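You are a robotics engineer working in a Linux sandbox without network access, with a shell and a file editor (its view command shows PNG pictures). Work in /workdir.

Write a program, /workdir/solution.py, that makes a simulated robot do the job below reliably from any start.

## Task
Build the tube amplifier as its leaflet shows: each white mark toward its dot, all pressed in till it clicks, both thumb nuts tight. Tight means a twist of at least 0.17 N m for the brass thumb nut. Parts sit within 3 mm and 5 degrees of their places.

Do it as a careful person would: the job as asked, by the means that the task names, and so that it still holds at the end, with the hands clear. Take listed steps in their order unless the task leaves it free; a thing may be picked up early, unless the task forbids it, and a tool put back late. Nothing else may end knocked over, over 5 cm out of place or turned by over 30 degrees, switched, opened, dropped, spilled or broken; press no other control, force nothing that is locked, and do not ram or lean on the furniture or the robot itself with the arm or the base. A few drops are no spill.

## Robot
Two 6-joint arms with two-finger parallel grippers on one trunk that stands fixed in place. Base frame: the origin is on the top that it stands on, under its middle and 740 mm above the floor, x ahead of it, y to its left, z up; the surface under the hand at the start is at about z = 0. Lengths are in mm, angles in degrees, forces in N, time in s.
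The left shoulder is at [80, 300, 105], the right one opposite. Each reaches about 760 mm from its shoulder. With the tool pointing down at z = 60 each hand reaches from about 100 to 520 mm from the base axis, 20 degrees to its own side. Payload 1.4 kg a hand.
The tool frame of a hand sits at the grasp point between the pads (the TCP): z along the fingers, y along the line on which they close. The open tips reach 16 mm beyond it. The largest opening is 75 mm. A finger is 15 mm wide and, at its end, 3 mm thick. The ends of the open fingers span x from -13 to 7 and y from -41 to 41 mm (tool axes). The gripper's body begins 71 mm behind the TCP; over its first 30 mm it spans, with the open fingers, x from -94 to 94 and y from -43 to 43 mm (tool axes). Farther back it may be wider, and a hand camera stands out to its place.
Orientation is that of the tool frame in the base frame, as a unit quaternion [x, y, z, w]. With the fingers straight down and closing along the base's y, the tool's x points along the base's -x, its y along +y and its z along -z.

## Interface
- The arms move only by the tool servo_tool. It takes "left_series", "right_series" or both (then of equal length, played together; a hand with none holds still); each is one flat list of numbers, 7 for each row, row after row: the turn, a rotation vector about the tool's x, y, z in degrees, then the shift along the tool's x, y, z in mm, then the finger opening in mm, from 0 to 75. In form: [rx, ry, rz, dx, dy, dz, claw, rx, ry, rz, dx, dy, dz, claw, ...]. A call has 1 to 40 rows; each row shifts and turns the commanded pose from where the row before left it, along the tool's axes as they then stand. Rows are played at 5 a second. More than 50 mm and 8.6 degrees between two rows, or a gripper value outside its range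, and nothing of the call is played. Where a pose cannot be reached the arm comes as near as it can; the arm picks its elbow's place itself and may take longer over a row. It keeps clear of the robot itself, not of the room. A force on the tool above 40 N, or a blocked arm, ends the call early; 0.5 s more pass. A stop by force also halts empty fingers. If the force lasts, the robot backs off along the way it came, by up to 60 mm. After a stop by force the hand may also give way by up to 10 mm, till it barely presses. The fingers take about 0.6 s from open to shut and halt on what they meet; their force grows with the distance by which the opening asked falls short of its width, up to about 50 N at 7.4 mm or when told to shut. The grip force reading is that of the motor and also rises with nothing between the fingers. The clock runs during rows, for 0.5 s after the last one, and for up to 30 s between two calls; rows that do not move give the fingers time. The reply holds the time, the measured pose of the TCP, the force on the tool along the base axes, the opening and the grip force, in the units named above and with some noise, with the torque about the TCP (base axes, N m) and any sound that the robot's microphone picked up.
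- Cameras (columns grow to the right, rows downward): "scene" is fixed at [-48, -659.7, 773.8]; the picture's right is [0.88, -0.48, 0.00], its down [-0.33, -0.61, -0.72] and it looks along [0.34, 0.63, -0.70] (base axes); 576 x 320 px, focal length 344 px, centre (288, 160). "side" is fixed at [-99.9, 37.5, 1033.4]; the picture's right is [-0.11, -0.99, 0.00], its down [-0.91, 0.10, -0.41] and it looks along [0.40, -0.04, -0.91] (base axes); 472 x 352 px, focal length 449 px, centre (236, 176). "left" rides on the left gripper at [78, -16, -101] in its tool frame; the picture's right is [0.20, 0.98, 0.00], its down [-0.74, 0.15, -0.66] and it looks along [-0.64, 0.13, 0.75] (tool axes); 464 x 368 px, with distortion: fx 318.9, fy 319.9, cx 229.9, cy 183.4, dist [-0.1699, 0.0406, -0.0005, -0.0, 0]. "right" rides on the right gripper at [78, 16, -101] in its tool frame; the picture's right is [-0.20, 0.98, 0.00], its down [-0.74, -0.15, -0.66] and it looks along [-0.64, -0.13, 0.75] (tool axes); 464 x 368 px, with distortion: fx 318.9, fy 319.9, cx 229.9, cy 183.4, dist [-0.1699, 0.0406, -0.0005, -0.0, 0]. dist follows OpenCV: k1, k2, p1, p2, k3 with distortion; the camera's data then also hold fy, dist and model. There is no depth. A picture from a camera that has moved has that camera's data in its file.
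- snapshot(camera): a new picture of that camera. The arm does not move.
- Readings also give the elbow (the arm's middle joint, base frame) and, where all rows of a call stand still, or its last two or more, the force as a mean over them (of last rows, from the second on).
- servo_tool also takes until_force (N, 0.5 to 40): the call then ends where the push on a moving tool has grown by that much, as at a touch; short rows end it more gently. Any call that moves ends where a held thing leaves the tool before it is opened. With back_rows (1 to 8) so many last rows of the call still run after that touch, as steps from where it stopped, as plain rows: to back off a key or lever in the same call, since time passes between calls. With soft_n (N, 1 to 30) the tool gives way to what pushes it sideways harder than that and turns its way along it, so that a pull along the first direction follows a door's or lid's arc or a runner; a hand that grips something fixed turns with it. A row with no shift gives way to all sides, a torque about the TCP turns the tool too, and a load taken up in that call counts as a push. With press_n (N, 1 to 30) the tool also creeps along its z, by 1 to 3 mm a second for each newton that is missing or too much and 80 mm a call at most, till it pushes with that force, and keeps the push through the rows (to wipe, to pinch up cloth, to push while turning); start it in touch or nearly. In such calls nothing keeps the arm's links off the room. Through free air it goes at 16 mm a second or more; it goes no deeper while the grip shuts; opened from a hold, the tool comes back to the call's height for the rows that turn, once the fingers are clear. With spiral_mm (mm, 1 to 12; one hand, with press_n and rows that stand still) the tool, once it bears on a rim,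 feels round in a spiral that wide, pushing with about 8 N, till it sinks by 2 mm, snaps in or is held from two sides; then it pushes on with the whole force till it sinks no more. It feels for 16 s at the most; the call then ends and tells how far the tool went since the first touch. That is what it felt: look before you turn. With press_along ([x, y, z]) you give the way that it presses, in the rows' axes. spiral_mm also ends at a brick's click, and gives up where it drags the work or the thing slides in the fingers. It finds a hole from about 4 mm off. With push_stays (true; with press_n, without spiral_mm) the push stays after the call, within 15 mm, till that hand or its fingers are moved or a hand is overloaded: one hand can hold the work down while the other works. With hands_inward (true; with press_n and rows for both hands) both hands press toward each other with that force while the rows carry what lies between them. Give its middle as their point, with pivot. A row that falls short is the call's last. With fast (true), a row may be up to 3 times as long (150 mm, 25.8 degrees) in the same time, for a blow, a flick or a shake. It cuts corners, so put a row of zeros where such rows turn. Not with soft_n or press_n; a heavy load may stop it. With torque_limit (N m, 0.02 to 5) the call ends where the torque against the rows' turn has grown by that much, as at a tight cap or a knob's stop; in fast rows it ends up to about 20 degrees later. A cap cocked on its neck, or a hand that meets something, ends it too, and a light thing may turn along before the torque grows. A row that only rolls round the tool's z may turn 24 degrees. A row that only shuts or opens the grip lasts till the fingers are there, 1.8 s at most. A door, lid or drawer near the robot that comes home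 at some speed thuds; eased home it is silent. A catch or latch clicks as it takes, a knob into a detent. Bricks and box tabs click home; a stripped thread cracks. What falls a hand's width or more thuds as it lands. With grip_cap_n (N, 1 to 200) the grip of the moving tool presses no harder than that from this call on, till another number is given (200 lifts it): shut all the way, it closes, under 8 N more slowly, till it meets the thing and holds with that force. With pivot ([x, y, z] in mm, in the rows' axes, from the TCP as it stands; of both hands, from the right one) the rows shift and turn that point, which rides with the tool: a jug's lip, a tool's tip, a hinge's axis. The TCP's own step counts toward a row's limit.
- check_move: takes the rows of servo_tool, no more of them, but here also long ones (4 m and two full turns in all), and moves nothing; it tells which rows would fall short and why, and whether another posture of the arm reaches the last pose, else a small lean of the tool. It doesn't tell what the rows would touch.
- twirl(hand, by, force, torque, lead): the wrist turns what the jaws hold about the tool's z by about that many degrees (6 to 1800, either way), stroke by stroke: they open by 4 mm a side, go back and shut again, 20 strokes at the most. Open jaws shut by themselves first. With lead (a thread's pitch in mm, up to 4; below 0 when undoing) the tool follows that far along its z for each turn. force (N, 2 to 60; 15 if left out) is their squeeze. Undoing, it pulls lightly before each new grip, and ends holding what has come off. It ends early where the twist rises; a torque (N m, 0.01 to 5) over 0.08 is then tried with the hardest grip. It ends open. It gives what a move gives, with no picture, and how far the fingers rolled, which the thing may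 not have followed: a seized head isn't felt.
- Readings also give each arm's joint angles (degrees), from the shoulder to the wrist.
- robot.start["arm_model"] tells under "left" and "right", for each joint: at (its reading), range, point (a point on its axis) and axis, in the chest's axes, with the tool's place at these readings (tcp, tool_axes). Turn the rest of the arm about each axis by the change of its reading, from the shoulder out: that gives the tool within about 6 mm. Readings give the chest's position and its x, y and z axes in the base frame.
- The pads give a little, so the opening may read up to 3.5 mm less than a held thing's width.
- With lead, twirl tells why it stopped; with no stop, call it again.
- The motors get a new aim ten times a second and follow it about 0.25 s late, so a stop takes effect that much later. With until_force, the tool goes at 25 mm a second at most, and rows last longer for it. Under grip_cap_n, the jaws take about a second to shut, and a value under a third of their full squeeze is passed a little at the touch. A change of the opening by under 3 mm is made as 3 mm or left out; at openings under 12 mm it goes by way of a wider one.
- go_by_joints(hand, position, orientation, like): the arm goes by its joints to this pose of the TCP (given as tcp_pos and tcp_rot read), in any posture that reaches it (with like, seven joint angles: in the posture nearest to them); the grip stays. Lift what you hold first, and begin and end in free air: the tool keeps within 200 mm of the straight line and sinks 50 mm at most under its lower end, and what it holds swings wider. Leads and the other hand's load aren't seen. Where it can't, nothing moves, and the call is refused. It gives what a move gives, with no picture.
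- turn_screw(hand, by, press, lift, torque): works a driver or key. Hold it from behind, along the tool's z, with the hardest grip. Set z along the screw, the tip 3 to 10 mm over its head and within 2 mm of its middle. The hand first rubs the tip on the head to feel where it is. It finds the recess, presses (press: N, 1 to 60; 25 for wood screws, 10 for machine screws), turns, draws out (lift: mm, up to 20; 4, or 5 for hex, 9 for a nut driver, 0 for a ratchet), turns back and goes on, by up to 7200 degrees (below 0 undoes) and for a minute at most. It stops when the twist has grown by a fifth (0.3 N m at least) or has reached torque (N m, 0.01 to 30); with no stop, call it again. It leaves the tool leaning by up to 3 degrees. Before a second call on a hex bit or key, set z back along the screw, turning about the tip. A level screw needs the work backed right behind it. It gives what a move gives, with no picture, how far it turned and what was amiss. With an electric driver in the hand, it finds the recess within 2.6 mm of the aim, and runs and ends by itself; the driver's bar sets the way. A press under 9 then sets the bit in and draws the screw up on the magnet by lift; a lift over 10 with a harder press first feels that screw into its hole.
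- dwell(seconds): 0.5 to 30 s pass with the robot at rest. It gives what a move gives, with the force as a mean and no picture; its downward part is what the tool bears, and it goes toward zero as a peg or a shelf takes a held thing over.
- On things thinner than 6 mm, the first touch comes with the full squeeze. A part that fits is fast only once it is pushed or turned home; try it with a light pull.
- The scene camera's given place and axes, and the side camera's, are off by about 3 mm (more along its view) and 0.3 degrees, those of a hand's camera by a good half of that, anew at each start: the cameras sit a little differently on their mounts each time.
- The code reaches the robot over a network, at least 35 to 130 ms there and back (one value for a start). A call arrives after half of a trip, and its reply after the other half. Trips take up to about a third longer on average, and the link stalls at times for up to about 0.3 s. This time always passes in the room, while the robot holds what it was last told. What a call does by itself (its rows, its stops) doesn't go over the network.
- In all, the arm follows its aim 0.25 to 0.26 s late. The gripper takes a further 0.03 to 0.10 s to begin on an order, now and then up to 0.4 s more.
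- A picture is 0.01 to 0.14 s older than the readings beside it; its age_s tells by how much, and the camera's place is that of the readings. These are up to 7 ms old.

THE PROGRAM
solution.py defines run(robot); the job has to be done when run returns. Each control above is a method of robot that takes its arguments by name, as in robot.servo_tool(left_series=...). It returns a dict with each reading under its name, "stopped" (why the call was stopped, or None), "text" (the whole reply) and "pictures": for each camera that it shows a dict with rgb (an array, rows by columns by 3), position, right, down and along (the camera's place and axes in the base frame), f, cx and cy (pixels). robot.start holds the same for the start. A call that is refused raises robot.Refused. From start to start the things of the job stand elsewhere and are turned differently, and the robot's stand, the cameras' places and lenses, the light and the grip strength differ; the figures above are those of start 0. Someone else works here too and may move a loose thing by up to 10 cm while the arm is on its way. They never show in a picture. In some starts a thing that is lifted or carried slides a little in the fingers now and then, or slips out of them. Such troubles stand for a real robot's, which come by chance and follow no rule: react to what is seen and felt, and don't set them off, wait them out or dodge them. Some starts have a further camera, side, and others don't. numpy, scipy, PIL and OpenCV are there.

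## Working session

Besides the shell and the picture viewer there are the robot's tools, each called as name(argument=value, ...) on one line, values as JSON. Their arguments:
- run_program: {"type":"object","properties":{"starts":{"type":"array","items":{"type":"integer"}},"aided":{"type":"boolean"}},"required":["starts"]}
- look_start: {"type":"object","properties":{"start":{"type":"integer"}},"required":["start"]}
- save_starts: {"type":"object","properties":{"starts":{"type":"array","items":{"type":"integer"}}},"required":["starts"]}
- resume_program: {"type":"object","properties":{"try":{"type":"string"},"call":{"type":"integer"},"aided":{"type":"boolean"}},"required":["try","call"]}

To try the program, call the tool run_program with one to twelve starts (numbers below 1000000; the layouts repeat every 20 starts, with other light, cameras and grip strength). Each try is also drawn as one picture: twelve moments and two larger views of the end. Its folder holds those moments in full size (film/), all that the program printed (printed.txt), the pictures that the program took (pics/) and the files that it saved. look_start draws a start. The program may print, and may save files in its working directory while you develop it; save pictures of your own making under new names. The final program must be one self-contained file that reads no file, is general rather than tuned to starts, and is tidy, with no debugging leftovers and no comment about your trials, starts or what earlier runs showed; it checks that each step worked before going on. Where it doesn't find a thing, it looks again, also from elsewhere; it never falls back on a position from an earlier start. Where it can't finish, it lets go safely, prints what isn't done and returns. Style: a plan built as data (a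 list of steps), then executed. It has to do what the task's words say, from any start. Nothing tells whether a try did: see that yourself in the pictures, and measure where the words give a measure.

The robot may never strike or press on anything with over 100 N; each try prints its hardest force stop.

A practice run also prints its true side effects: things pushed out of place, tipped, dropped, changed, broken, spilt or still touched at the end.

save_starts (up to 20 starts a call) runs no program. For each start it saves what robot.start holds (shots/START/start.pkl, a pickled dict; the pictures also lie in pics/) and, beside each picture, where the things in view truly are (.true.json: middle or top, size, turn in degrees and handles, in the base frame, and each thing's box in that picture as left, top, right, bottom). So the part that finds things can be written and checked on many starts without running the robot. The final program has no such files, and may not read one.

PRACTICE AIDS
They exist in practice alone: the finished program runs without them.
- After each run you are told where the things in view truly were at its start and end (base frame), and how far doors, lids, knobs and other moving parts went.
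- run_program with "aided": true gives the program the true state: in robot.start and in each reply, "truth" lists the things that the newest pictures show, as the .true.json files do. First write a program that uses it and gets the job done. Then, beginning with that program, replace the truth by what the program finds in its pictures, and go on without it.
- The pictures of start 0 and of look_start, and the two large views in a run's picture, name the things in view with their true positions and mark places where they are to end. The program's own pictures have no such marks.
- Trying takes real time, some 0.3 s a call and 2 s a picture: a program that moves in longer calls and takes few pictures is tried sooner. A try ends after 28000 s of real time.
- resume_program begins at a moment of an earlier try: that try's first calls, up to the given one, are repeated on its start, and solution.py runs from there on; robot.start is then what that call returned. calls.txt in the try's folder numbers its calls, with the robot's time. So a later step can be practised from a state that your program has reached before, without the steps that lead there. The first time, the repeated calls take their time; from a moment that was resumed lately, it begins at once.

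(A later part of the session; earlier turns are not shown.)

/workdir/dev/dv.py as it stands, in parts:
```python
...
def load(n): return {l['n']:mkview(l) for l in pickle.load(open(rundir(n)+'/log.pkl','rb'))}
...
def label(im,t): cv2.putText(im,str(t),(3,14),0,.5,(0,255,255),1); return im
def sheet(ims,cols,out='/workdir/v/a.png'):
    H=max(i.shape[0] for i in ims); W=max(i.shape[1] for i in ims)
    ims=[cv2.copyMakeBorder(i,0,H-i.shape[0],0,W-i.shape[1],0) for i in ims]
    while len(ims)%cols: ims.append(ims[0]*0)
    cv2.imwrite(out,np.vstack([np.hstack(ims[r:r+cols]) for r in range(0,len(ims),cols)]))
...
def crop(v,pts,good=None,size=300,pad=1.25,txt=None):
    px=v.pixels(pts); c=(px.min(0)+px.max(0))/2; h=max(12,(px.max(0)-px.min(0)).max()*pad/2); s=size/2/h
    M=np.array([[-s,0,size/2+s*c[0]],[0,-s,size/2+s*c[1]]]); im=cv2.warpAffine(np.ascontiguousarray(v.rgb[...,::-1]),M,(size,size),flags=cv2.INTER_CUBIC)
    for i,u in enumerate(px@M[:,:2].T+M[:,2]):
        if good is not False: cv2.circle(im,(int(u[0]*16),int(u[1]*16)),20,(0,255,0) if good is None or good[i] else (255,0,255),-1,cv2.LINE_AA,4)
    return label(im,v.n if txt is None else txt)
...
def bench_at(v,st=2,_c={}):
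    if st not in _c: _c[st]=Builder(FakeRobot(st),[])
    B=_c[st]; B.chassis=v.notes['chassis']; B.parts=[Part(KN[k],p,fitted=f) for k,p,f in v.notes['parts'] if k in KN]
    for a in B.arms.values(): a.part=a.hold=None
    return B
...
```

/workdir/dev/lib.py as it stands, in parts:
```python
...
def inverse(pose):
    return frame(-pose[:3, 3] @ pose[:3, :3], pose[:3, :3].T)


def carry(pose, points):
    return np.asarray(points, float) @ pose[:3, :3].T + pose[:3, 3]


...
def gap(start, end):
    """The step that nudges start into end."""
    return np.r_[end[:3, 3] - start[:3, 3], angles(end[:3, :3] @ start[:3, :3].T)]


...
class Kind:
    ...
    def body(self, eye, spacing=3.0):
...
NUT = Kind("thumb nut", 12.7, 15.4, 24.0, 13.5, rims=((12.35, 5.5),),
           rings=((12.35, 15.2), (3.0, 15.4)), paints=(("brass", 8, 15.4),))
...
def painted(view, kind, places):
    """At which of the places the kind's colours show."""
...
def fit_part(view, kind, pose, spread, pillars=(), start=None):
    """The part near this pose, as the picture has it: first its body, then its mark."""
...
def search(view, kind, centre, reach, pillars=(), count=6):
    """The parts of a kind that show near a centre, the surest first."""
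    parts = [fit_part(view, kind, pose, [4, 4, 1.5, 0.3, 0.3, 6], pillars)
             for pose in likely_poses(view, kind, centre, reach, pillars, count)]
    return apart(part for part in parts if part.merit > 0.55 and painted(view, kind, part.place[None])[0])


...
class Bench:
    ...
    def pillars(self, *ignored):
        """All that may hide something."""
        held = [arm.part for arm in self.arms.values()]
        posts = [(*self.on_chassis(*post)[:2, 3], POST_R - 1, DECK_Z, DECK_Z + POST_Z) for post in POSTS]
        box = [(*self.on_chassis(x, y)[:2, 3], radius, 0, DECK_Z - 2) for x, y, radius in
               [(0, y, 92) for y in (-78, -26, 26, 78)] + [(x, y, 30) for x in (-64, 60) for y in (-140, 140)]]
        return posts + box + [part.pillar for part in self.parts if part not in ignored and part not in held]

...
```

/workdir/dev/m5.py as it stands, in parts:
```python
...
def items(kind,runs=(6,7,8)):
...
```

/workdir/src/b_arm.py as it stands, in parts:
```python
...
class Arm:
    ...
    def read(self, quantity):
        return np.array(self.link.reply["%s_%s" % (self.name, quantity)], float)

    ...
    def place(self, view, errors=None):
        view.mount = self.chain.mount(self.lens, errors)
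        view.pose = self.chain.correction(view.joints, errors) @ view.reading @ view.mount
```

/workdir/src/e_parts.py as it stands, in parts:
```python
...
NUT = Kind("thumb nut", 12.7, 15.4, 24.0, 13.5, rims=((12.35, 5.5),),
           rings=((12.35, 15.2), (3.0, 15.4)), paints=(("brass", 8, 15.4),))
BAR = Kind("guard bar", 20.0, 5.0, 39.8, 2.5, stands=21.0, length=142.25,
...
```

run_program(starts=[0,1,3,4,5,6,7,8], aided=true)

```text
start 0: the program ran to its end; ended at 1781 s after 1259 calls; force stops 0; side effects: none; picture: runs/032_start0/film.png
truly, at the start (base frame, mm): amplifier chassis middle [355.0, -30.0, 97.0], turned -90.0 degrees; guard bar middle [203.0, -30.0, 24.0], turned -90.0 degrees; output transformer middle [420.0, 348.0, 47.0], turned -73.0 degrees; can capacitor middle [420.0, 273.0, 49.0], turned -87.0 degrees; red-based power tube middle [420.0, 198.0, 58.0], turned -101.0 degrees; control knob middle [265.0, 348.0, 20.0], turned -115.0 degrees; output transformer middle [420.0, -333.0, 47.0], turned -68.0 degrees; can capacitor middle [420.0, -408.0, 49.0], turned -82.0 degrees; red-based power tube middle [420.0, -258.0, 58.0], turned -96.0 degrees; control knob middle [265.0, -408.0, 20.0], turned -110.0 degrees; black-based rectifier tube middle [345.0, -258.0, 64.0], turned -63.0 degrees; small tube middle [345.0, 198.0, 37.0], turned -77.0 degrees; tube shield middle [265.0, 273.0, 36.0], turned -91.0 degrees; small tube middle [345.0, 273.0, 37.0], turned -105.0 degrees; tube shield middle [265.0, -333.0, 36.0], turned -119.0 degrees; small tube middle [345.0, -333.0, 37.0], turned -72.0 degrees
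truly, at the end (base frame, mm): amplifier chassis middle [355.0, -30.0, 97.0], turned -90.0 degrees; guard bar middle [357.0, -29.0, 176.0], turned -90.0 degrees; output transformer middle [417.0, 85.0, 96.0], turned -89.0 degrees; can capacitor middle [417.0, 10.0, 98.0], turned -90.0 degrees; red-based power tube middle [357.0, 35.0, 107.0], turned -91.0 degrees; control knob middle [293.0, 95.0, 72.0], turned -91.0 degrees; output transformer middle [417.0, -145.0, 96.0], turned -91.0 degrees; can capacitor middle [416.0, -70.0, 98.0], turned -89.0 degrees; red-based power tube middle [357.0, -95.0, 107.0], turned -90.0 degrees; control knob middle [293.0, -155.0, 72.0], turned -90.0 degrees; black-based rectifier tube middle [357.0, -30.0, 113.0], turned -91.0 degrees; small tube middle [295.0, -30.0, 88.0], turned -75.0 degrees; tube shield middle [295.0, 26.0, 93.0], turned -81.0 degrees; small tube middle [295.0, 26.0, 88.0], turned -95.0 degrees; tube shield middle [295.0, -86.0, 93.0], turned -129.0 degrees; small tube middle [295.0, -86.0, 88.0], turned -83.0 degrees

start 1: the program ran to its end; ended at 1246 s after 925 calls; force stops 0; side effects: none; picture: runs/032_start1/film.png
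truly, at the start (base frame, mm): amplifier chassis middle [355.0, -30.0, 97.0], turned -90.0 degrees; guard bar middle [203.0, -30.0, 24.0], turned -90.0 degrees; output transformer middle [420.0, 348.0, 47.0], turned -73.0 degrees; can capacitor middle [420.0, 273.0, 49.0], turned -87.0 degrees; red-based power tube middle [420.0, 198.0, 58.0], turned -101.0 degrees; control knob middle [265.0, 348.0, 20.0], turned -115.0 degrees; output transformer middle [420.0, -333.0, 47.0], turned -68.0 degrees; can capacitor middle [420.0, -408.0, 49.0], turned -82.0 degrees; red-based power tube middle [420.0, -258.0, 58.0], turned -96.0 degrees; control knob middle [265.0, -408.0, 20.0], turned -110.0 degrees; black-based rectifier tube middle [345.0, -258.0, 64.0], turned -63.0 degrees; small tube middle [345.0, 198.0, 37.0], turned -77.0 degrees; tube shield middle [265.0, 273.0, 36.0], turned -91.0 degrees; small tube middle [345.0, 273.0, 37.0], turned -105.0 degrees; tube shield middle [265.0, -333.0, 36.0], turned -119.0 degrees; small tube middle [345.0, -333.0, 37.0], turned -72.0 degrees
truly, at the end (base frame, mm): amplifier chassis middle [355.0, -30.0, 97.0], turned -90.0 degrees; guard bar middle [356.0, -30.0, 177.0], turned -90.0 degrees; output transformer middle [416.0, 85.0, 96.0], turned -89.0 degrees; can capacitor middle [417.0, 10.0, 98.0], turned -90.0 degrees; red-based power tube middle [356.0, 35.0, 107.0], turned -90.0 degrees; control knob middle [292.0, 95.0, 72.0], turned -91.0 degrees; output transformer middle [417.0, -145.0, 96.0], turned -90.0 degrees; can capacitor middle [416.0, -70.0, 98.0], turned -89.0 degrees; red-based power tube middle [357.0, -95.0, 107.0], turned -90.0 degrees; control knob middle [293.0, -155.0, 72.0], turned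 -91.0 degrees; black-based rectifier tube middle [357.0, -30.0, 113.0], turned -91.0 degrees; small tube middle [295.0, -30.0, 88.0], turned -76.0 degrees; tube shield middle [294.0, 26.0, 93.0], turned -81.0 degrees; small tube middle [294.0, 26.0, 88.0], turned -95.0 degrees; tube shield middle [295.0, -86.0, 93.0], turned -138.0 degrees; small tube middle [295.0, -86.0, 88.0], turned -82.0 degrees

start 3: the program ran to its end; ended at 1103 s after 883 calls; force stops 0; side effects: none; picture: runs/032_start3/film.png
truly, at the start (base frame, mm): amplifier chassis middle [349.0, -38.0, 97.0], turned -89.0 degrees; guard bar middle [197.0, -39.0, 24.0], turned -89.0 degrees; output transformer middle [411.0, 341.0, 47.0], turned -72.0 degrees; can capacitor middle [411.0, 266.0, 49.0], turned -86.0 degrees; red-based power tube middle [412.0, 191.0, 58.0], turned -100.0 degrees; control knob middle [256.0, 339.0, 20.0], turned -114.0 degrees; output transformer middle [417.0, -340.0, 47.0], turned -67.0 degrees; can capacitor middle [418.0, -415.0, 49.0], turned -81.0 degrees; red-based power tube middle [416.0, -265.0, 58.0], turned -95.0 degrees; control knob middle [263.0, -417.0, 20.0], turned -109.0 degrees; black-based rectifier tube middle [341.0, -266.0, 64.0], turned -62.0 degrees; small tube middle [337.0, 190.0, 37.0], turned -76.0 degrees; tube shield middle [256.0, 264.0, 36.0], turned -90.0 degrees; small tube middle [336.0, 265.0, 37.0], turned -104.0 degrees; tube shield middle [262.0, -342.0, 36.0], turned -118.0 degrees; small tube middle [342.0, -341.0, 37.0], turned -71.0 degrees
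truly, at the end (base frame, mm): amplifier chassis middle [349.0, -38.0, 97.0], turned -90.0 degrees; guard bar middle [351.0, -38.0, 177.0], turned -89.0 degrees; output transformer middle [410.0, 77.0, 96.0], turned -89.0 degrees; can capacitor middle [411.0, 2.0, 98.0], turned -91.0 degrees; red-based power tube middle [351.0, 27.0, 107.0], turned -90.0 degrees; control knob middle [199.0, 325.0, 20.0], turned -112.0 degrees; output transformer middle [412.0, -153.0, 96.0], turned -90.0 degrees; can capacitor middle [412.0, -78.0, 98.0], turned -90.0 degrees; red-based power tube middle [352.0, -103.0, 107.0], turned -90.0 degrees; control knob middle [288.0, -164.0, 72.0], turned -89.0 degrees; black-based rectifier tube middle [351.0, -38.0, 113.0], turned -90.0 degrees; small tube middle [289.0, -39.0, 88.0], turned -75.0 degrees; tube shield middle [289.0, 17.0, 93.0], turned -81.0 degrees; small tube middle [289.0, 17.0, 88.0], turned -95.0 degrees; tube shield middle [290.0, -95.0, 93.0], turned -129.0 degrees; small tube middle [290.0, -95.0, 88.0], turned -82.0 degrees

start 4: the program ran to its end; ended at 1126 s after 855 calls; force stops 0; side effects: none; picture: runs/032_start4/film.png
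truly, at the start (base frame, mm): amplifier chassis middle [350.0, -27.0, 97.0], turned -89.0 degrees; guard bar middle [198.0, -29.0, 24.0], turned -89.0 degrees; output transformer middle [409.0, 352.0, 47.0], turned -72.0 degrees; can capacitor middle [411.0, 277.0, 49.0], turned -86.0 degrees; red-based power tube middle [412.0, 202.0, 58.0], turned -100.0 degrees; control knob middle [254.0, 350.0, 20.0], turned -114.0 degrees; output transformer middle [420.0, -329.0, 47.0], turned -67.0 degrees; can capacitor middle [421.0, -404.0, 49.0], turned -81.0 degrees; red-based power tube middle [418.0, -254.0, 58.0], turned -95.0 degrees; control knob middle [266.0, -406.0, 20.0], turned -109.0 degrees; black-based rectifier tube middle [343.0, -255.0, 64.0], turned -62.0 degrees; small tube middle [337.0, 201.0, 37.0], turned -76.0 degrees; tube shield middle [256.0, 275.0, 36.0], turned -90.0 degrees; small tube middle [336.0, 276.0, 37.0], turned -104.0 degrees; tube shield middle [265.0, -331.0, 36.0], turned -118.0 degrees; small tube middle [345.0, -330.0, 37.0], turned -71.0 degrees
truly, at the end (base frame, mm): amplifier chassis middle [350.0, -27.0, 97.0], turned -89.0 degrees; guard bar middle [352.0, -26.0, 177.0], turned -89.0 degrees; output transformer middle [410.0, 89.0, 96.0], turned -89.0 degrees; can capacitor middle [412.0, 14.0, 98.0], turned -89.0 degrees; red-based power tube middle [351.0, 38.0, 107.0], turned -89.0 degrees; control knob middle [286.0, 97.0, 72.0], turned -91.0 degrees; output transformer middle [413.0, -141.0, 96.0], turned -90.0 degrees; can capacitor middle [413.0, -66.0, 98.0], turned -88.0 degrees; red-based power tube middle [353.0, -92.0, 107.0], turned -89.0 degrees; control knob middle [290.0, -153.0, 72.0], turned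 -89.0 degrees; black-based rectifier tube middle [352.0, -27.0, 113.0], turned -90.0 degrees; small tube middle [290.0, -28.0, 88.0], turned -76.0 degrees; tube shield middle [289.0, 28.0, 94.0], turned -80.0 degrees; small tube middle [289.0, 28.0, 88.0], turned -95.0 degrees; tube shield middle [291.0, -84.0, 93.0], turned -138.0 degrees; small tube middle [291.0, -84.0, 88.0], turned -83.0 degrees

start 5: the program ran to its end; ended at 1489 s after 1069 calls; force stops 0; side effects: none; picture: runs/032_start5/film.png
truly, at the start (base frame, mm): amplifier chassis middle [359.0, -33.0, 97.0], turned -91.0 degrees; guard bar middle [207.0, -30.0, 24.0], turned -91.0 degrees; output transformer middle [434.0, 343.0, 47.0], turned -74.0 degrees; can capacitor middle [432.0, 268.0, 49.0], turned -88.0 degrees; red-based power tube middle [430.0, 193.0, 58.0], turned -102.0 degrees; control knob middle [279.0, 347.0, 20.0], turned -116.0 degrees; output transformer middle [417.0, -338.0, 47.0], turned -69.0 degrees; can capacitor middle [415.0, -413.0, 49.0], turned -83.0 degrees; red-based power tube middle [418.0, -263.0, 58.0], turned -97.0 degrees; control knob middle [260.0, -409.0, 20.0], turned -111.0 degrees; black-based rectifier tube middle [343.0, -261.0, 64.0], turned -64.0 degrees; small tube middle [355.0, 195.0, 37.0], turned -78.0 degrees; tube shield middle [277.0, 272.0, 36.0], turned -92.0 degrees; small tube middle [357.0, 270.0, 37.0], turned -106.0 degrees; tube shield middle [262.0, -334.0, 36.0], turned -120.0 degrees; small tube middle [342.0, -336.0, 37.0], turned -73.0 degrees
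truly, at the end (base frame, mm): amplifier chassis middle [359.0, -33.0, 97.0], turned -91.0 degrees; guard bar middle [362.0, -33.0, 177.0], turned -92.0 degrees; output transformer middle [424.0, 80.0, 96.0], turned -91.0 degrees; can capacitor middle [422.0, 5.0, 98.0], turned -92.0 degrees; red-based power tube middle [363.0, 32.0, 107.0], turned -91.0 degrees; control knob middle [301.0, 93.0, 72.0], turned -91.0 degrees; output transformer middle [418.0, -150.0, 96.0], turned -92.0 degrees; can capacitor middle [421.0, -75.0, 98.0], turned -91.0 degrees; red-based power tube middle [360.0, -98.0, 107.0], turned -91.0 degrees; control knob middle [294.0, -157.0, 72.0], turned -91.0 degrees; black-based rectifier tube middle [361.0, -33.0, 113.0], turned -92.0 degrees; small tube middle [299.0, -32.0, 88.0], turned -77.0 degrees; tube shield middle [301.0, 24.0, 94.0], turned -73.0 degrees; small tube middle [301.0, 24.0, 88.0], turned -97.0 degrees; tube shield middle [298.0, -88.0, 93.0], turned -140.0 degrees; small tube middle [298.0, -88.0, 88.0], turned -83.0 degrees

start 6: the program ran to its end; ended at 1172 s after 885 calls; force stops 0; side effects: none; picture: runs/032_start6/film.png
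truly, at the start (base frame, mm): amplifier chassis middle [355.0, -30.0, 97.0], turned -90.0 degrees; guard bar middle [203.0, -30.0, 24.0], turned -90.0 degrees; output transformer middle [420.0, 348.0, 47.0], turned -73.0 degrees; can capacitor middle [420.0, 273.0, 49.0], turned -87.0 degrees; red-based power tube middle [420.0, 198.0, 58.0], turned -101.0 degrees; control knob middle [265.0, 348.0, 20.0], turned -115.0 degrees; output transformer middle [420.0, -333.0, 47.0], turned -68.0 degrees; can capacitor middle [420.0, -408.0, 49.0], turned -82.0 degrees; red-based power tube middle [420.0, -258.0, 58.0], turned -96.0 degrees; control knob middle [265.0, -408.0, 20.0], turned -110.0 degrees; black-based rectifier tube middle [345.0, -258.0, 64.0], turned -63.0 degrees; small tube middle [345.0, 198.0, 37.0], turned -77.0 degrees; tube shield middle [265.0, 273.0, 36.0], turned -91.0 degrees; small tube middle [345.0, 273.0, 37.0], turned -105.0 degrees; tube shield middle [265.0, -333.0, 36.0], turned -119.0 degrees; small tube middle [345.0, -333.0, 37.0], turned -72.0 degrees
truly, at the end (base frame, mm): amplifier chassis middle [355.0, -30.0, 97.0], turned -90.0 degrees; guard bar middle [357.0, -29.0, 177.0], turned -90.0 degrees; output transformer middle [417.0, 85.0, 96.0], turned -89.0 degrees; can capacitor middle [417.0, 10.0, 98.0], turned -90.0 degrees; red-based power tube middle [357.0, 35.0, 107.0], turned -90.0 degrees; control knob middle [293.0, 95.0, 72.0], turned -91.0 degrees; output transformer middle [417.0, -145.0, 96.0], turned -90.0 degrees; can capacitor middle [417.0, -70.0, 98.0], turned -90.0 degrees; red-based power tube middle [357.0, -95.0, 107.0], turned -91.0 degrees; control knob middle [293.0, -155.0, 72.0], turned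 -89.0 degrees; black-based rectifier tube middle [357.0, -30.0, 113.0], turned -90.0 degrees; small tube middle [295.0, -30.0, 88.0], turned -76.0 degrees; tube shield middle [295.0, 26.0, 94.0], turned -81.0 degrees; small tube middle [295.0, 26.0, 88.0], turned -95.0 degrees; tube shield middle [295.0, -86.0, 93.0], turned -139.0 degrees; small tube middle [295.0, -86.0, 88.0], turned -83.0 degrees

start 7: the program ran to its end; ended at 1028 s after 826 calls; force stops 0; side effects: none; picture: runs/032_start7/film.png
truly, at the start (base frame, mm): amplifier chassis middle [355.0, -30.0, 97.0], turned -90.0 degrees; guard bar middle [203.0, -30.0, 24.0], turned -90.0 degrees; output transformer middle [420.0, 348.0, 47.0], turned -73.0 degrees; can capacitor middle [420.0, 273.0, 49.0], turned -87.0 degrees; red-based power tube middle [420.0, 198.0, 58.0], turned -101.0 degrees; control knob middle [265.0, 348.0, 20.0], turned -115.0 degrees; output transformer middle [420.0, -333.0, 47.0], turned -68.0 degrees; can capacitor middle [420.0, -408.0, 49.0], turned -82.0 degrees; red-based power tube middle [420.0, -258.0, 58.0], turned -96.0 degrees; control knob middle [265.0, -408.0, 20.0], turned -110.0 degrees; black-based rectifier tube middle [345.0, -258.0, 64.0], turned -63.0 degrees; small tube middle [345.0, 198.0, 37.0], turned -77.0 degrees; tube shield middle [265.0, 273.0, 36.0], turned -91.0 degrees; small tube middle [345.0, 273.0, 37.0], turned -105.0 degrees; tube shield middle [265.0, -333.0, 36.0], turned -119.0 degrees; small tube middle [345.0, -333.0, 37.0], turned -72.0 degrees
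truly, at the end (base frame, mm): amplifier chassis middle [355.0, -30.0, 97.0], turned -90.0 degrees; guard bar middle [357.0, -29.0, 177.0], turned -90.0 degrees; output transformer middle [417.0, 85.0, 96.0], turned -90.0 degrees; can capacitor middle [418.0, 10.0, 99.0], turned -90.0 degrees; red-based power tube middle [357.0, 35.0, 107.0], turned -90.0 degrees; control knob middle [293.0, 95.0, 72.0], turned -90.0 degrees; output transformer middle [417.0, -145.0, 96.0], turned -90.0 degrees; can capacitor middle [417.0, -70.0, 98.0], turned -89.0 degrees; red-based power tube middle [357.0, -95.0, 107.0], turned -90.0 degrees; control knob middle [293.0, -155.0, 72.0], turned -89.0 degrees; black-based rectifier tube middle [357.0, -30.0, 113.0], turned -90.0 degrees; small tube middle [295.0, -30.0, 88.0], turned -77.0 degrees; tube shield middle [295.0, 26.0, 94.0], turned -81.0 degrees; small tube middle [295.0, 26.0, 88.0], turned -95.0 degrees; tube shield middle [295.0, -86.0, 93.0], turned -129.0 degrees; small tube middle [295.0, -86.0, 88.0], turned -82.0 degrees

start 8: the program ran to its end; ended at 1091 s after 886 calls; force stops 0; side effects: none; picture: runs/032_start8/film.png
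truly, at the start (base frame, mm): amplifier chassis middle [355.0, -30.0, 97.0], turned -90.0 degrees; guard bar middle [203.0, -30.0, 24.0], turned -90.0 degrees; output transformer middle [420.0, 348.0, 47.0], turned -73.0 degrees; can capacitor middle [420.0, 273.0, 49.0], turned -87.0 degrees; red-based power tube middle [420.0, 198.0, 58.0], turned -101.0 degrees; control knob middle [265.0, 348.0, 20.0], turned -115.0 degrees; output transformer middle [420.0, -333.0, 47.0], turned -68.0 degrees; can capacitor middle [420.0, -408.0, 49.0], turned -82.0 degrees; red-based power tube middle [420.0, -258.0, 58.0], turned -96.0 degrees; control knob middle [265.0, -408.0, 20.0], turned -110.0 degrees; black-based rectifier tube middle [345.0, -258.0, 64.0], turned -63.0 degrees; small tube middle [345.0, 198.0, 37.0], turned -77.0 degrees; tube shield middle [265.0, 273.0, 36.0], turned -91.0 degrees; small tube middle [345.0, 273.0, 37.0], turned -105.0 degrees; tube shield middle [265.0, -333.0, 36.0], turned -119.0 degrees; small tube middle [345.0, -333.0, 37.0], turned -72.0 degrees
truly, at the end (base frame, mm): amplifier chassis middle [355.0, -30.0, 97.0], turned -90.0 degrees; guard bar middle [357.0, -30.0, 177.0], turned -90.0 degrees; output transformer middle [417.0, 85.0, 96.0], turned -89.0 degrees; can capacitor middle [418.0, 10.0, 99.0], turned -90.0 degrees; red-based power tube middle [357.0, 35.0, 107.0], turned -90.0 degrees; control knob middle [293.0, 95.0, 72.0], turned -91.0 degrees; output transformer middle [417.0, -145.0, 96.0], turned -90.0 degrees; can capacitor middle [417.0, -70.0, 98.0], turned -90.0 degrees; red-based power tube middle [357.0, -95.0, 107.0], turned -90.0 degrees; control knob middle [293.0, -155.0, 72.0], turned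 -90.0 degrees; black-based rectifier tube middle [357.0, -30.0, 113.0], turned -90.0 degrees; small tube middle [295.0, -30.0, 88.0], turned -77.0 degrees; tube shield middle [295.0, 26.0, 94.0], turned -81.0 degrees; small tube middle [295.0, 26.0, 88.0], turned -95.0 degrees; tube shield middle [295.0, -86.0, 93.0], turned -148.0 degrees; small tube middle [295.0, -86.0, 88.0], turned -83.0 degrees
```

```bash
cd /workdir; cat > dev/st.py <<'E'
import sys,glob,re
for d in sorted(glob.glob('/workdir/runs/%03d_*'%int(sys.argv[1])),key=lambda d:int(d.split('start')[1])):
    L=open(d+'/out.txt').read().split('\n'); row=[]; notes=[]; last=None; tries=0
    for l in L:
        m=re.match(r'\[(\d+)\]\s+(.*)',l)
        if not m: 
            if l.strip() and len(sys.argv)>2: notes.append(l[:150])
            continue
        n,t=m.groups()
        if t.startswith('press'):
            last=t.split()[1]; tries+=last=='6'
        if t.startswith('RESULT'): row.append('%s%s%s'%(last,'' if 'snap' in t or 'shield' in t else '!','' if tries<2 else 'x%d'%tries)); tries=0
        if t.startswith(('TROUBLE','CRASH','SLID','STOP','wound','real','NOTE')): notes.append('[%s] %s'%(n,t[:130]))
    print(d.split('/')[-1],' '.join(row)); print('\n'.join('     '+x for x in notes))
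E
python3 dev/st.py 32 v
```

```text
032_start0 18 22 22 18 10 22 18 18x2 18 18x2 20 20x2 20x2 26 22
     [78] TROUBLE left transformer stopped in row 4 (left hand): the held thing left the tool; the commanded pose is now the measured one
     [815] SLID [-0.4 -0.2  0.7  0.   0.3 -0. ]
     [1021] wound 0.37 [ 0. 13. 13. -2. -1. -4.  2. 16. 26. 25. 26. 34. 41.]
     [1255] wound 0.37 [ 0.  1.  3. -1. -6.  6. 14. 20. 23. 26. 33. 36. 35. 41.]
     [1259] real 3079 cpu 110
032_start1 26 18 18 18 26 18 22 14 18 18 20x2 20x2 20 22x2 22
     [867] wound 0.37 [ 0. 15. 13. 10. -1. -6. -2.  5. 16. 20. 22. 31. 37. 37.]
     [922] TROUBLE left thumb nut the left thumb nut is not on its stud
     [925] CRASH Traceback (most recent call last):
       File "solution.py", line 1871, in run
         action(builder, slot)
         ~~~~~~^^^^^^^^^^^^^^^
       File "solution.py", line 1815, in fit_nut
         self.tighten(arm, nut, slot)
         ~~~~~~~~~~~~^^^^^^^^^^^^^^^^
       File "solution.py", line 1778, in tighten
         raise Trouble("the %s is not on its stud" % slot)
     <run_path>.Trouble: the left thumb nut is not on its stud
     During handling of the above exception, another exception occurred:
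     Traceback (most recent call last):
       File "solution.py", line 1948, in run
         try: _run(r)
              ~~~~^^^
       File "solution.py", line 1876, in run
         recover(builder)
         ~~~~~~~^^^^^^^^^
       File "solution.py", line 1853, in recover
         arm.move(up, step=8)
         ~~~~~~~~^^^^^^^^^^^^
       File "solution.py", line 323, in move
         aims += between(aims[-1], self.as_read(pose), step, swing)
                                   ~~~~~~~~~~~~^^^^^^
       File "solution.py", line 311, in as_read
         joints = self.chain.joints_for(pose)
       File "solution.py", line 203, in joints_for
         joints = self.solve(inverse(self.footing(self.errors)) @ pose)
                             ~~~~~~~~~~~~~~~~~~~~~~~~~~~~~~~~~~~^~~~~~
     ValueError: matmul: Input operand 1 does not have enough dimensions (has 0, gufunc core with signature (n?,k),(k,m?)->(n?,m?) requires 1)
     [925] real 2067 cpu 99
032_start3 26 22 22 18x2 18 22 14 18 14 18 20 20 20 22
     [211] SLID [ 6.9  0.8 -2.4  0.  10.   3. ]
     [588] TROUBLE right shield the shield is not where it was
     [684] TROUBLE left knob the knob is not where it was
     [694] TROUBLE left knob left hand out of reach, approached as far as the arm can: row 4 (row 4: the arm would meet the robot's body; sho
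     [700] TROUBLE left knob left hand out of reach, approached as far as the arm can: row 2 (row 2: the arm would meet the robot's body; sho
     [841] TROUBLE right thumb nut the right thumb nut is not on its stud
     [875] TROUBLE right thumb nut the right thumb nut is not on its stud
     [880] TROUBLE right thumb nut no thumb nut is to be found
     [883] CRASH Traceback (most recent call last):
       File "solution.py", line 1871, in run
         action(builder, slot)
         ~~~~~~^^^^^^^^^^^^^^^
       File "solution.py", line 1806, in fit_nut
         nut = self.part_for(slot)
       File "solution.py", line 1331, in part_for
         raise Trouble("no %s is to be found" % slot.kind.name)
     <run_path>.Trouble: no thumb nut is to be found
     During handling of the above exception, another exception occurred:
     Traceback (most recent call last):
       File "solution.py", line 1948, in run
         try: _run(r)
              ~~~~^^^
       File "solution.py", line 1876, in run
         recover(builder)
         ~~~~~~~^^^^^^^^^
       File "solution.py", line 1853, in recover
         arm.move(up, step=8)
         ~~~~~~~~^^^^^^^^^^^^
       File "solution.py", line 323, in move
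         aims += between(aims[-1], self.as_read(pose), step, swing)
                                   ~~~~~~~~~~~~^^^^^^
       File "solution.py", line 311, in as_read
         joints = self.chain.joints_for(pose)
       File "solution.py", line 203, in joints_for
         joints = self.solve(inverse(self.footing(self.errors)) @ pose)
                             ~~~~~~~~~~~~~~~~~~~~~~~~~~~~~~~~~~~^~~~~~
     ValueError: matmul: Input operand 1 does not have enough dimensions (has 0, gufunc core with signature (n?,k),(k,m?)->(n?,m?) requires 1)
     [883] real 1848 cpu 105
032_start4 22 26 22 18 18 18 18 18 18x2 18 20x2 20 20 22 18
     [553] TROUBLE right shield the shield is not where it was
     [753] TROUBLE right thumb nut the right thumb nut is not on its stud
     [842] TROUBLE right thumb nut the right thumb nut is not on its stud
     [847] TROUBLE right thumb nut no thumb nut is to be found
     [852] TROUBLE left thumb nut no thumb nut is to be found
     [855] CRASH Traceback (most recent call last):
       File "solution.py", line 1871, in run
         action(builder, slot)
         ~~~~~~^^^^^^^^^^^^^^^
       File "solution.py", line 1806, in fit_nut
         nut = self.part_for(slot)
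       File "solution.py", line 1331, in part_for
         raise Trouble("no %s is to be found" % slot.kind.name)
     <run_path>.Trouble: no thumb nut is to be found
     During handling of the above exception, another exception occurred:
     Traceback (most recent call last):
       File "solution.py", line 1948, in run
         try: _run(r)
              ~~~~^^^
       File "solution.py", line 1876, in run
         recover(builder)
         ~~~~~~~^^^^^^^^^
       File "solution.py", line 1853, in recover
         arm.move(up, step=8)
         ~~~~~~~~^^^^^^^^^^^^
       File "solution.py", line 323, in move
         aims += between(aims[-1], self.as_read(pose), step, swing)
                                   ~~~~~~~~~~~~^^^^^^
       File "solution.py", line 311, in as_read
         joints = self.chain.joints_for(pose)
       File "solution.py", line 203, in joints_for
         joints = self.solve(inverse(self.footing(self.errors)) @ pose)
                             ~~~~~~~~~~~~~~~~~~~~~~~~~~~~~~~~~~~^~~~~~
     ValueError: matmul: Input operand 1 does not have enough dimensions (has 0, gufunc core with signature (n?,k),(k,m?)->(n?,m?) requires 1)
     [855] real 1781 cpu 98
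032_start5 26 26 18 18x2 22 26 18 18x4 18 10 20x2 20 20 18 22
     [283] TROUBLE middle rectifier tube the rectifier tube is not where it was
     [508] SLID [-0.   0.4  1.5 -0.1  1.6 -0. ]
     [845] TROUBLE right thumb nut the right thumb nut is not on its stud
     [1056] TROUBLE right thumb nut the right thumb nut is not on its stud
     [1061] TROUBLE right thumb nut no thumb nut is to be found
     [1066] TROUBLE left thumb nut no thumb nut is to be found
     [1069] CRASH Traceback (most recent call last):
       File "solution.py", line 1871, in run
         action(builder, slot)
         ~~~~~~^^^^^^^^^^^^^^^
       File "solution.py", line 1806, in fit_nut
         nut = self.part_for(slot)
       File "solution.py", line 1331, in part_for
         raise Trouble("no %s is to be found" % slot.kind.name)
     <run_path>.Trouble: no thumb nut is to be found
     During handling of the above exception, another exception occurred:
     Traceback (most recent call last):
       File "solution.py", line 1948, in run
         try: _run(r)
              ~~~~^^^
       File "solution.py", line 1876, in run
         recover(builder)
         ~~~~~~~^^^^^^^^^
       File "solution.py", line 1853, in recover
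         arm.move(up, step=8)
         ~~~~~~~~^^^^^^^^^^^^
       File "solution.py", line 323, in move
         aims += between(aims[-1], self.as_read(pose), step, swing)
                                   ~~~~~~~~~~~~^^^^^^
       File "solution.py", line 311, in as_read
         joints = self.chain.joints_for(pose)
       File "solution.py", line 203, in joints_for
         joints = self.solve(inverse(self.footing(self.errors)) @ pose)
                             ~~~~~~~~~~~~~~~~~~~~~~~~~~~~~~~~~~~^~~~~~
     ValueError: matmul: Input operand 1 does not have enough dimensions (has 0, gufunc core with signature (n?,k),(k,m?)->(n?,m?) requires 1)
     [1069] real 2450 cpu 102
032_start6 26 22 22 22 14 22 22 18 18 18 20 20x2 20 26 26
     [500] TROUBLE middle shield the shield is not where it was
     [766] TROUBLE right thumb nut the right thumb nut is not on its stud
     [872] TROUBLE right thumb nut the right thumb nut is not on its stud
     [877] TROUBLE right thumb nut no thumb nut is to be found
     [882] TROUBLE left thumb nut no thumb nut is to be found
     [885] CRASH Traceback (most recent call last):
       File "solution.py", line 1871, in run
         action(builder, slot)
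         ~~~~~~^^^^^^^^^^^^^^^
       File "solution.py", line 1806, in fit_nut
         nut = self.part_for(slot)
       File "solution.py", line 1331, in part_for
         raise Trouble("no %s is to be found" % slot.kind.name)
     <run_path>.Trouble: no thumb nut is to be found
     During handling of the above exception, another exception occurred:
     Traceback (most recent call last):
       File "solution.py", line 1948, in run
         try: _run(r)
              ~~~~^^^
       File "solution.py", line 1876, in run
         recover(builder)
         ~~~~~~~^^^^^^^^^
       File "solution.py", line 1853, in recover
         arm.move(up, step=8)
         ~~~~~~~~^^^^^^^^^^^^
       File "solution.py", line 323, in move
         aims += between(aims[-1], self.as_read(pose), step, swing)
                                   ~~~~~~~~~~~~^^^^^^
       File "solution.py", line 311, in as_read
         joints = self.chain.joints_for(pose)
       File "solution.py", line 203, in joints_for
         joints = self.solve(inverse(self.footing(self.errors)) @ pose)
                             ~~~~~~~~~~~~~~~~~~~~~~~~~~~~~~~~~~~^~~~~~
     ValueError: matmul: Input operand 1 does not have enough dimensions (has 0, gufunc core with signature (n?,k),(k,m?)->(n?,m?) requires 1)
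     [885] real 1905 cpu 99
032_start7 22 22 26 22 14 18 26 18 18 18 20 20 20 18 18
     [193] SLID [ 7.8 -0.2 26.7 -0.2 -0.4 -0.8]
     [193] SLID [ 0.1 -0.   0.1  0.1  0.2  0. ]
     [193] TROUBLE left capacitor the left hand finds no free way
     [581] SLID [ 1.6  0.   3.4  0.1 -0.1 -0. ]
     [743] TROUBLE right thumb nut the thumb nut is not where it was
     [779] TROUBLE right thumb nut the right thumb nut is not on its stud
     [813] TROUBLE right thumb nut the right thumb nut is not on its stud
     [818] TROUBLE left thumb nut no thumb nut is to be found
     [823] TROUBLE left thumb nut no thumb nut is to be found
     [826] CRASH Traceback (most recent call last):
       File "solution.py", line 1871, in run
         action(builder, slot)
         ~~~~~~^^^^^^^^^^^^^^^
       File "solution.py", line 1806, in fit_nut
         nut = self.part_for(slot)
       File "solution.py", line 1331, in part_for
         raise Trouble("no %s is to be found" % slot.kind.name)
     <run_path>.Trouble: no thumb nut is to be found
     During handling of the above exception, another exception occurred:
     Traceback (most recent call last):
       File "solution.py", line 1948, in run
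         try: _run(r)
              ~~~~^^^
       File "solution.py", line 1876, in run
         recover(builder)
         ~~~~~~~^^^^^^^^^
       File "solution.py", line 1853, in recover
         arm.move(up, step=8)
         ~~~~~~~~^^^^^^^^^^^^
       File "solution.py", line 323, in move
         aims += between(aims[-1], self.as_read(pose), step, swing)
                                   ~~~~~~~~~~~~^^^^^^
       File "solution.py", line 311, in as_read
         joints = self.chain.joints_for(pose)
       File "solution.py", line 203, in joints_for
         joints = self.solve(inverse(self.footing(self.errors)) @ pose)
                             ~~~~~~~~~~~~~~~~~~~~~~~~~~~~~~~~~~~^~~~~~
     ValueError: matmul: Input operand 1 does not have enough dimensions (has 0, gufunc core with signature (n?,k),(k,m?)->(n?,m?) requires 1)
     [826] real 1733 cpu 100
032_start8 26 22 22 18x2 18 18 14 18 18 18 20 20 20 22 22
     [744] TROUBLE right thumb nut right hand out of reach, approached as far as the arm can: row 26 (row 26: the arm would meet the robot's 
     [750] TROUBLE right thumb nut right hand out of reach, approached as far as the arm can: row 3 (row 3: the arm would meet the robot's bo
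     [756] TROUBLE right thumb nut right hand out of reach, approached as far as the arm can: row 3 (row 3: the arm would meet the robot's bo
     [815] TROUBLE left thumb nut the left thumb nut is not on its stud
     [874] TROUBLE left thumb nut the left thumb nut is not on its stud
     [879] TROUBLE left thumb nut no thumb nut is to be found
     [886] real 1745 cpu 104
```

```bash
cd /workdir
./p <<'E'
ims=[]
for st,ns in {1:[922],3:[841,875],4:[753,842],5:[845,1056],6:[766,872],7:[779,813],8:[815,874]}.items():
    V=load((32,st))
    for n in ns:
        v=V[n]; P=[p for k,p,f in v.notes['parts'] if k=='thumb nut' and f][-1]
        ims.append(label(crop(v,carry(P,NUT.body(carry(inverse(P),v.eye))[:,:3]),None,300,2.2),'          s%d'%st))
sheet(ims,5)
E
```

```text
(no output)
```

View /workdir/v/a.png

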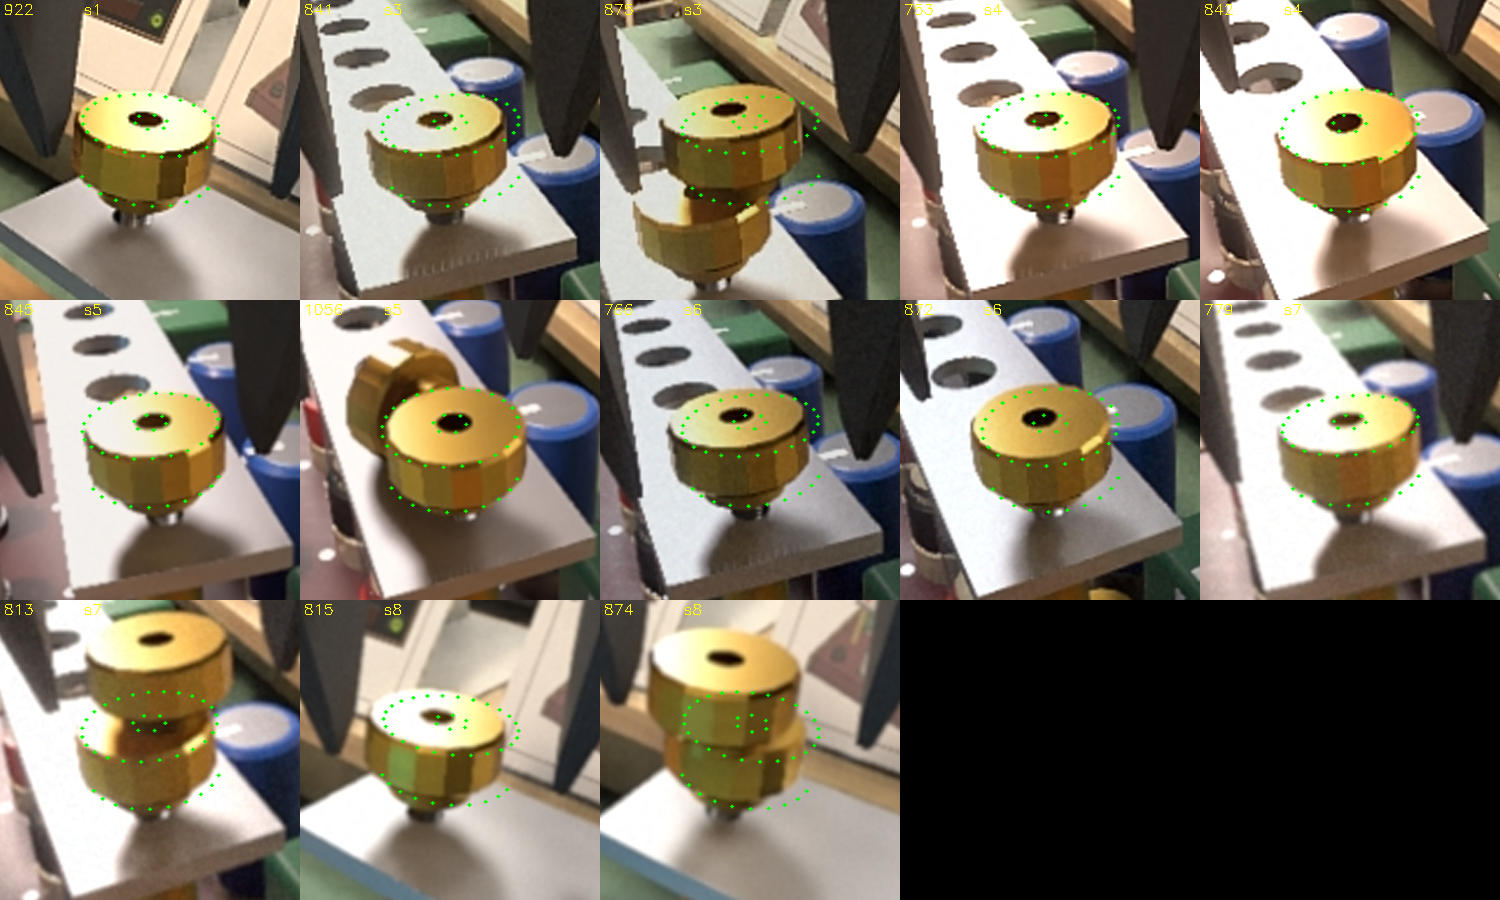

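```bash
cd /workdir; grep -H "pulled" runs/032_*/out.txt | cut -c10-100; ./p <<'E'
K2=replace(NUT,paints=(("brass",12,10),))
for st,ns in {1:[922],3:[841],4:[753,842],5:[845,1056],6:[766,872],7:[779],8:[815]}.items():
    V=load((32,st))
    for n in ns:
        v=V[n]; B=bench_at(v); p=[p for p in B.parts if p.kind is NUT and p.fitted][-1]
        f=fit_part(v,NUT,p.pose,[4,4,1.5,.3,.3,6],B.pillars(p))
        r=search(v,K2,p.place,5,B.pillars(p),4)
        print(st,n,round(f.merit,2),gap(p.pose,f.pose)[:3],painted(v,NUT,f.place[None]),painted(v,K2,f.place[None]),[(round(q.merit,2),gap(p.pose,q.pose)[:3]) for q in r])
E
```

```text
start0/out.txt:[830]   pulled 7.577904766505725 [-2.  -1.  -2.5]
start0/out.txt:[848]   pulled 9.43688359856992 [-1.1 -1.  -2.4]
start0/out.txt:[866]   pulled 6.43735269358487 [-0.7 -0.7 -1.9]
start0/out.txt:[883]   pulled 6.744833992941466 [-1.9 -1.1 -1.5]
start0/out.txt:[901]   pulled 0.07128171046886678 [-1.1 -1.8 -6.2]
start0/out.txt:[1067]   pulled 5.736014110063564 [-4.9  3.  -5.6]
start0/out.txt:[1084]   pulled 8.020120181588254 [-4.1  1.1 -4. ]
start0/out.txt:[1102]   pulled 8.58855487828265 [ 0.3 -0.7  0.3]
start0/out.txt:[1118]   pulled 6.414281329318953 [-1.8  0.2 -1. ]
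start0/out.txt:[1136]   pulled 0.669444286186291 [-2.1 -0.4 -4.7]
start1/out.txt:[775]   pulled 0.597938779226098 [-0.5 -2.2 -7.5]
start1/out.txt:[918]   pulled 0.7717065942553631 [ -6.5   2.7 -10.5]
start3/out.txt:[771]   pulled 4.348811882703387 [0.8 0.5 0.8]
start3/out.txt:[788]   pulled 7.0889896895661195 [-2.8 -2.6 -4.7]
start3/out.txt:[803]   pulled 6.4015211884898235 [-2.1 -1.8 -3.5]
start3/out.txt:[821]   pulled 6.966235698419069 [-2.5 -2.3 -4.3]
start3/out.txt:[837]   pulled 0.9164855577886897 [-0.7 -4.1 -8.2]
start3/out.txt:[871]   pulled 0.4234429113612066 [-1.9  0.3  6.7]
start4/out.txt:[749]   pulled 1.1451922790650997 [ 1.6  0.4 -1.8]
start4/out.txt:[783]   pulled 0.2598262143406771 [-3.2 -0.8  7.8]
start5/out.txt:[841]   pulled 0.7522708220313064 [-2.  -1.5 -7.5]
start5/out.txt:[875]   pulled 0.7848972002832681 [-1.5  0.1  9. ]
start6/out.txt:[762]   pulled 0.24008798565887446 [-1.6 -1.9 -5.6]
start6/out.txt:[796]   pulled 0.5897142818140537 [-3.6 -1.5  7. ]
start7/out.txt:[775]   pulled 0.607463281287778 [-2.8 -2.2 -6.7]
start7/out.txt:[809]   pulled 0.5456204007902556 [-1.4 -0.1  8.6]
start8/out.txt:[811]   pulled 0.27937290795694025 [-6.9  2.  -9.6]
start8/out.txt:[870]   pulled 0.767335619843891 [-2.4  1.6  5.3]
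1 922 1.0 [ 1.09  2.27 -0.51] [False] [ True] [(1.0, array([ 1.13,  2.28, -0.55]))]
3 841 0.88 [-2.    3.74 -0.55] [False] [ True] [(0.9, array([-1.92,  3.91, -0.66]))]
4 753 0.9 [-0.65  2.71 -0.26] [False] [ True] [(0.9, array([-0.76,  2.55, -0.14]))]
4 842 0.52 [-0.54  1.15 -0.08] [False] [ True] [(0.58, array([-0.5 ,  1.23, -0.15]))]
5 845 0.78 [ 0.8   1.41 -0.47] [False] [ True] [(0.83, array([ 0.87,  1.63, -0.59]))]
5 1056 0.93 [ 1.22  1.15 -0.63] [ True] [ True] [(0.9, array([ 1.23,  1.14, -0.63]))]
6 766 0.98 [-1.52  3.75  0.16] [False] [ True] [(0.93, array([-1.48,  3.93,  0.06]))]
6 872 0.83 [-1.    2.45  0.43] [ True] [ True] [(0.83, array([-0.87,  2.71,  0.21]))]
7 779 0.85 [-0.2   1.95 -0.14] [False] [ True] [(0.83, array([-0.16,  2.15, -0.28]))]
8 815 0.93 [ 0.52  3.48 -0.09] [False] [ True] [(0.95, array([ 0.42,  3.4 , -0.  ]))]
```

```bash
cd /workdir; ./p <<'E'
sub('src/e_parts.py','paints=(("brass", 8, 15.4),))','paints=(("brass", 12, 10),))')
E
awk -F'[][]' '$2>=812 && $2<=915' runs/032_start0/out.txt | cut -c1-130
```

```text
[813]   held 813 0.96 [-0.1 -0.  -0.   0.1  0.  -0.1]
[815]   SLID [-0.4 -0.2  0.7  0.   0.3 -0. ]
[815]   held 815 0.84 [0. 0. 0. 0. 0. 0.]
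[815]   post right 815 27 0.82 [-2.2 -0.7 -0.4 -0.  -0.   0. ]
[820]   held 820 0.89 [ 0.  -0.  -0.   0.   0.1 -0. ]
[820]   post right 820 25 0.78 [ 1.4 -1.7 -0.1 -0.  -0.1  0. ]
[825]   down 7.0 [-0.6  0.6  8.3  0.1  0.1  0.2] [4.3 0.8 2.4]
[826]   down 4.5 [-0.4  0.3  6.2  0.2  0.1 -0. ] [ 1.8 -0.2  0.7]
[827]   down 2.0 [-0.2 -0.1  6.1  0.3 -0.3  0.1] [1.8 0.4 3.1]
[830]   pulled 7.577904766505725 [-2.  -1.  -2.5]
[833]   held 833 0.89 [-0.   0.  -0.   0.  -0.1 -0. ]
[833]   post right 833 19 0.95 [ 0.  0.  0. -0. -0. -0.]
[838]   held 838 0.77 [ 0.  -0.1 -0.   0.  -0.1 -0. ]
[838]   post right 838 24 0.89 [-0.7 -1.2 -0.3 -0.  -0.   0. ]
[843]   down 7.2 [-0.3  0.   8.7 -0.   0.2 -0. ] [1.  0.  0.4]
[844]   down 4.7 [-0.8 -0.2  6.3 -0.1  0.3 -0.1] [ 0.9 -0.1 -0.1]
[845]   down 2.2 [-0.4 -0.5  6.4  0.3 -0.6 -0.1] [4.1 0.4 4.6]
[848]   pulled 9.43688359856992 [-1.1 -1.  -2.4]
[851]   held 851 0.93 [-0.1  0.  -0.  -0.  -0.3  0. ]
[851]   post right 851 17 0.81 [-0.   1.8 -0.   0.  -0.   0. ]
[856]   held 856 1.0 [-0.1  0.  -0.   0.  -0.2 -0. ]
[856]   post right 856 24 0.92 [ 0.2 -1.7 -0.3 -0.  -0.1  0. ]
[861]   down 6.8 [ 0.2  0.3  6.8 -0.2  0.1  0. ] [1.8 0.3 2.1]
[862]   down 4.3 [ 0.5 -0.7  6.4 -0.  -0.1 -0. ] [0.9 1.4 1.3]
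[863]   down 1.8 [ 0.4  0.2  6.8  0.  -0.5 -0.1] [1.1 0.1 2.2]
[866]   pulled 6.43735269358487 [-0.7 -0.7 -1.9]
[869]   held 869 1.0 [-0.  -0.1 -0.   0.  -0.2 -0. ]
[869]   post right 869 20 0.87 [ 0.1  0.6 -0.   0.   0.   0. ]
[874]   held 874 0.96 [-0.1 -0.1 -0.   0.  -0.4 -0. ]
[874]   post right 874 21 0.88 [ 0.3  0.3  0.  -0.  -0.   0. ]
[878]   down 7.3 [ 0.5  0.   8.  -0.1  0.1  0. ] [-0.7 -0.2  2.1]
[879]   down 4.8 [ 0.6 -0.5  6.7  0.3 -0.3 -0.1] [5.  2.  3.5]
[880]   down 2.3 [ 0.7 -0.6  6.5  0.3 -0.4 -0.1] [0.9 0.7 1.3]
[883]   pulled 6.744833992941466 [-1.9 -1.1 -1.5]
[886]   held 886 0.93 [-0.1  0.  -0.1 -0.  -0.6 -0. ]
[886]   post right 886 20 0.91 [ 0.1  0.4 -0.   0.   0.   0. ]
[891]   held 891 0.96 [-0.1 -0.  -0.1 -0.  -0.5 -0. ]
[891]   post right 891 23 0.88 [-0.4 -0.9 -0.3 -0.  -0.   0. ]
[895]   down 7.9 [ 0.7  0.9  8.7 -0.   0.1 -0.2] [0.9 0.5 0.8]
[896]   down 5.4 [0.5 0.5 7.  0.  0.1 0. ] [0.9 1.  1.2]
[897]   down 2.9 [ 0.7  0.3  6.9  0.2 -0.6  0. ] [0.7 1.  3. ]
[898]   down 0.4 [ 0.5  0.8  6.8  0.3 -1.   0. ] [-1.   0.   0.8]
[901]   pulled 0.07128171046886678 [-1.1 -1.8 -6.2]
[902] == state caught
[905]   nut 0 [0.8 1.9 5.4] []
```

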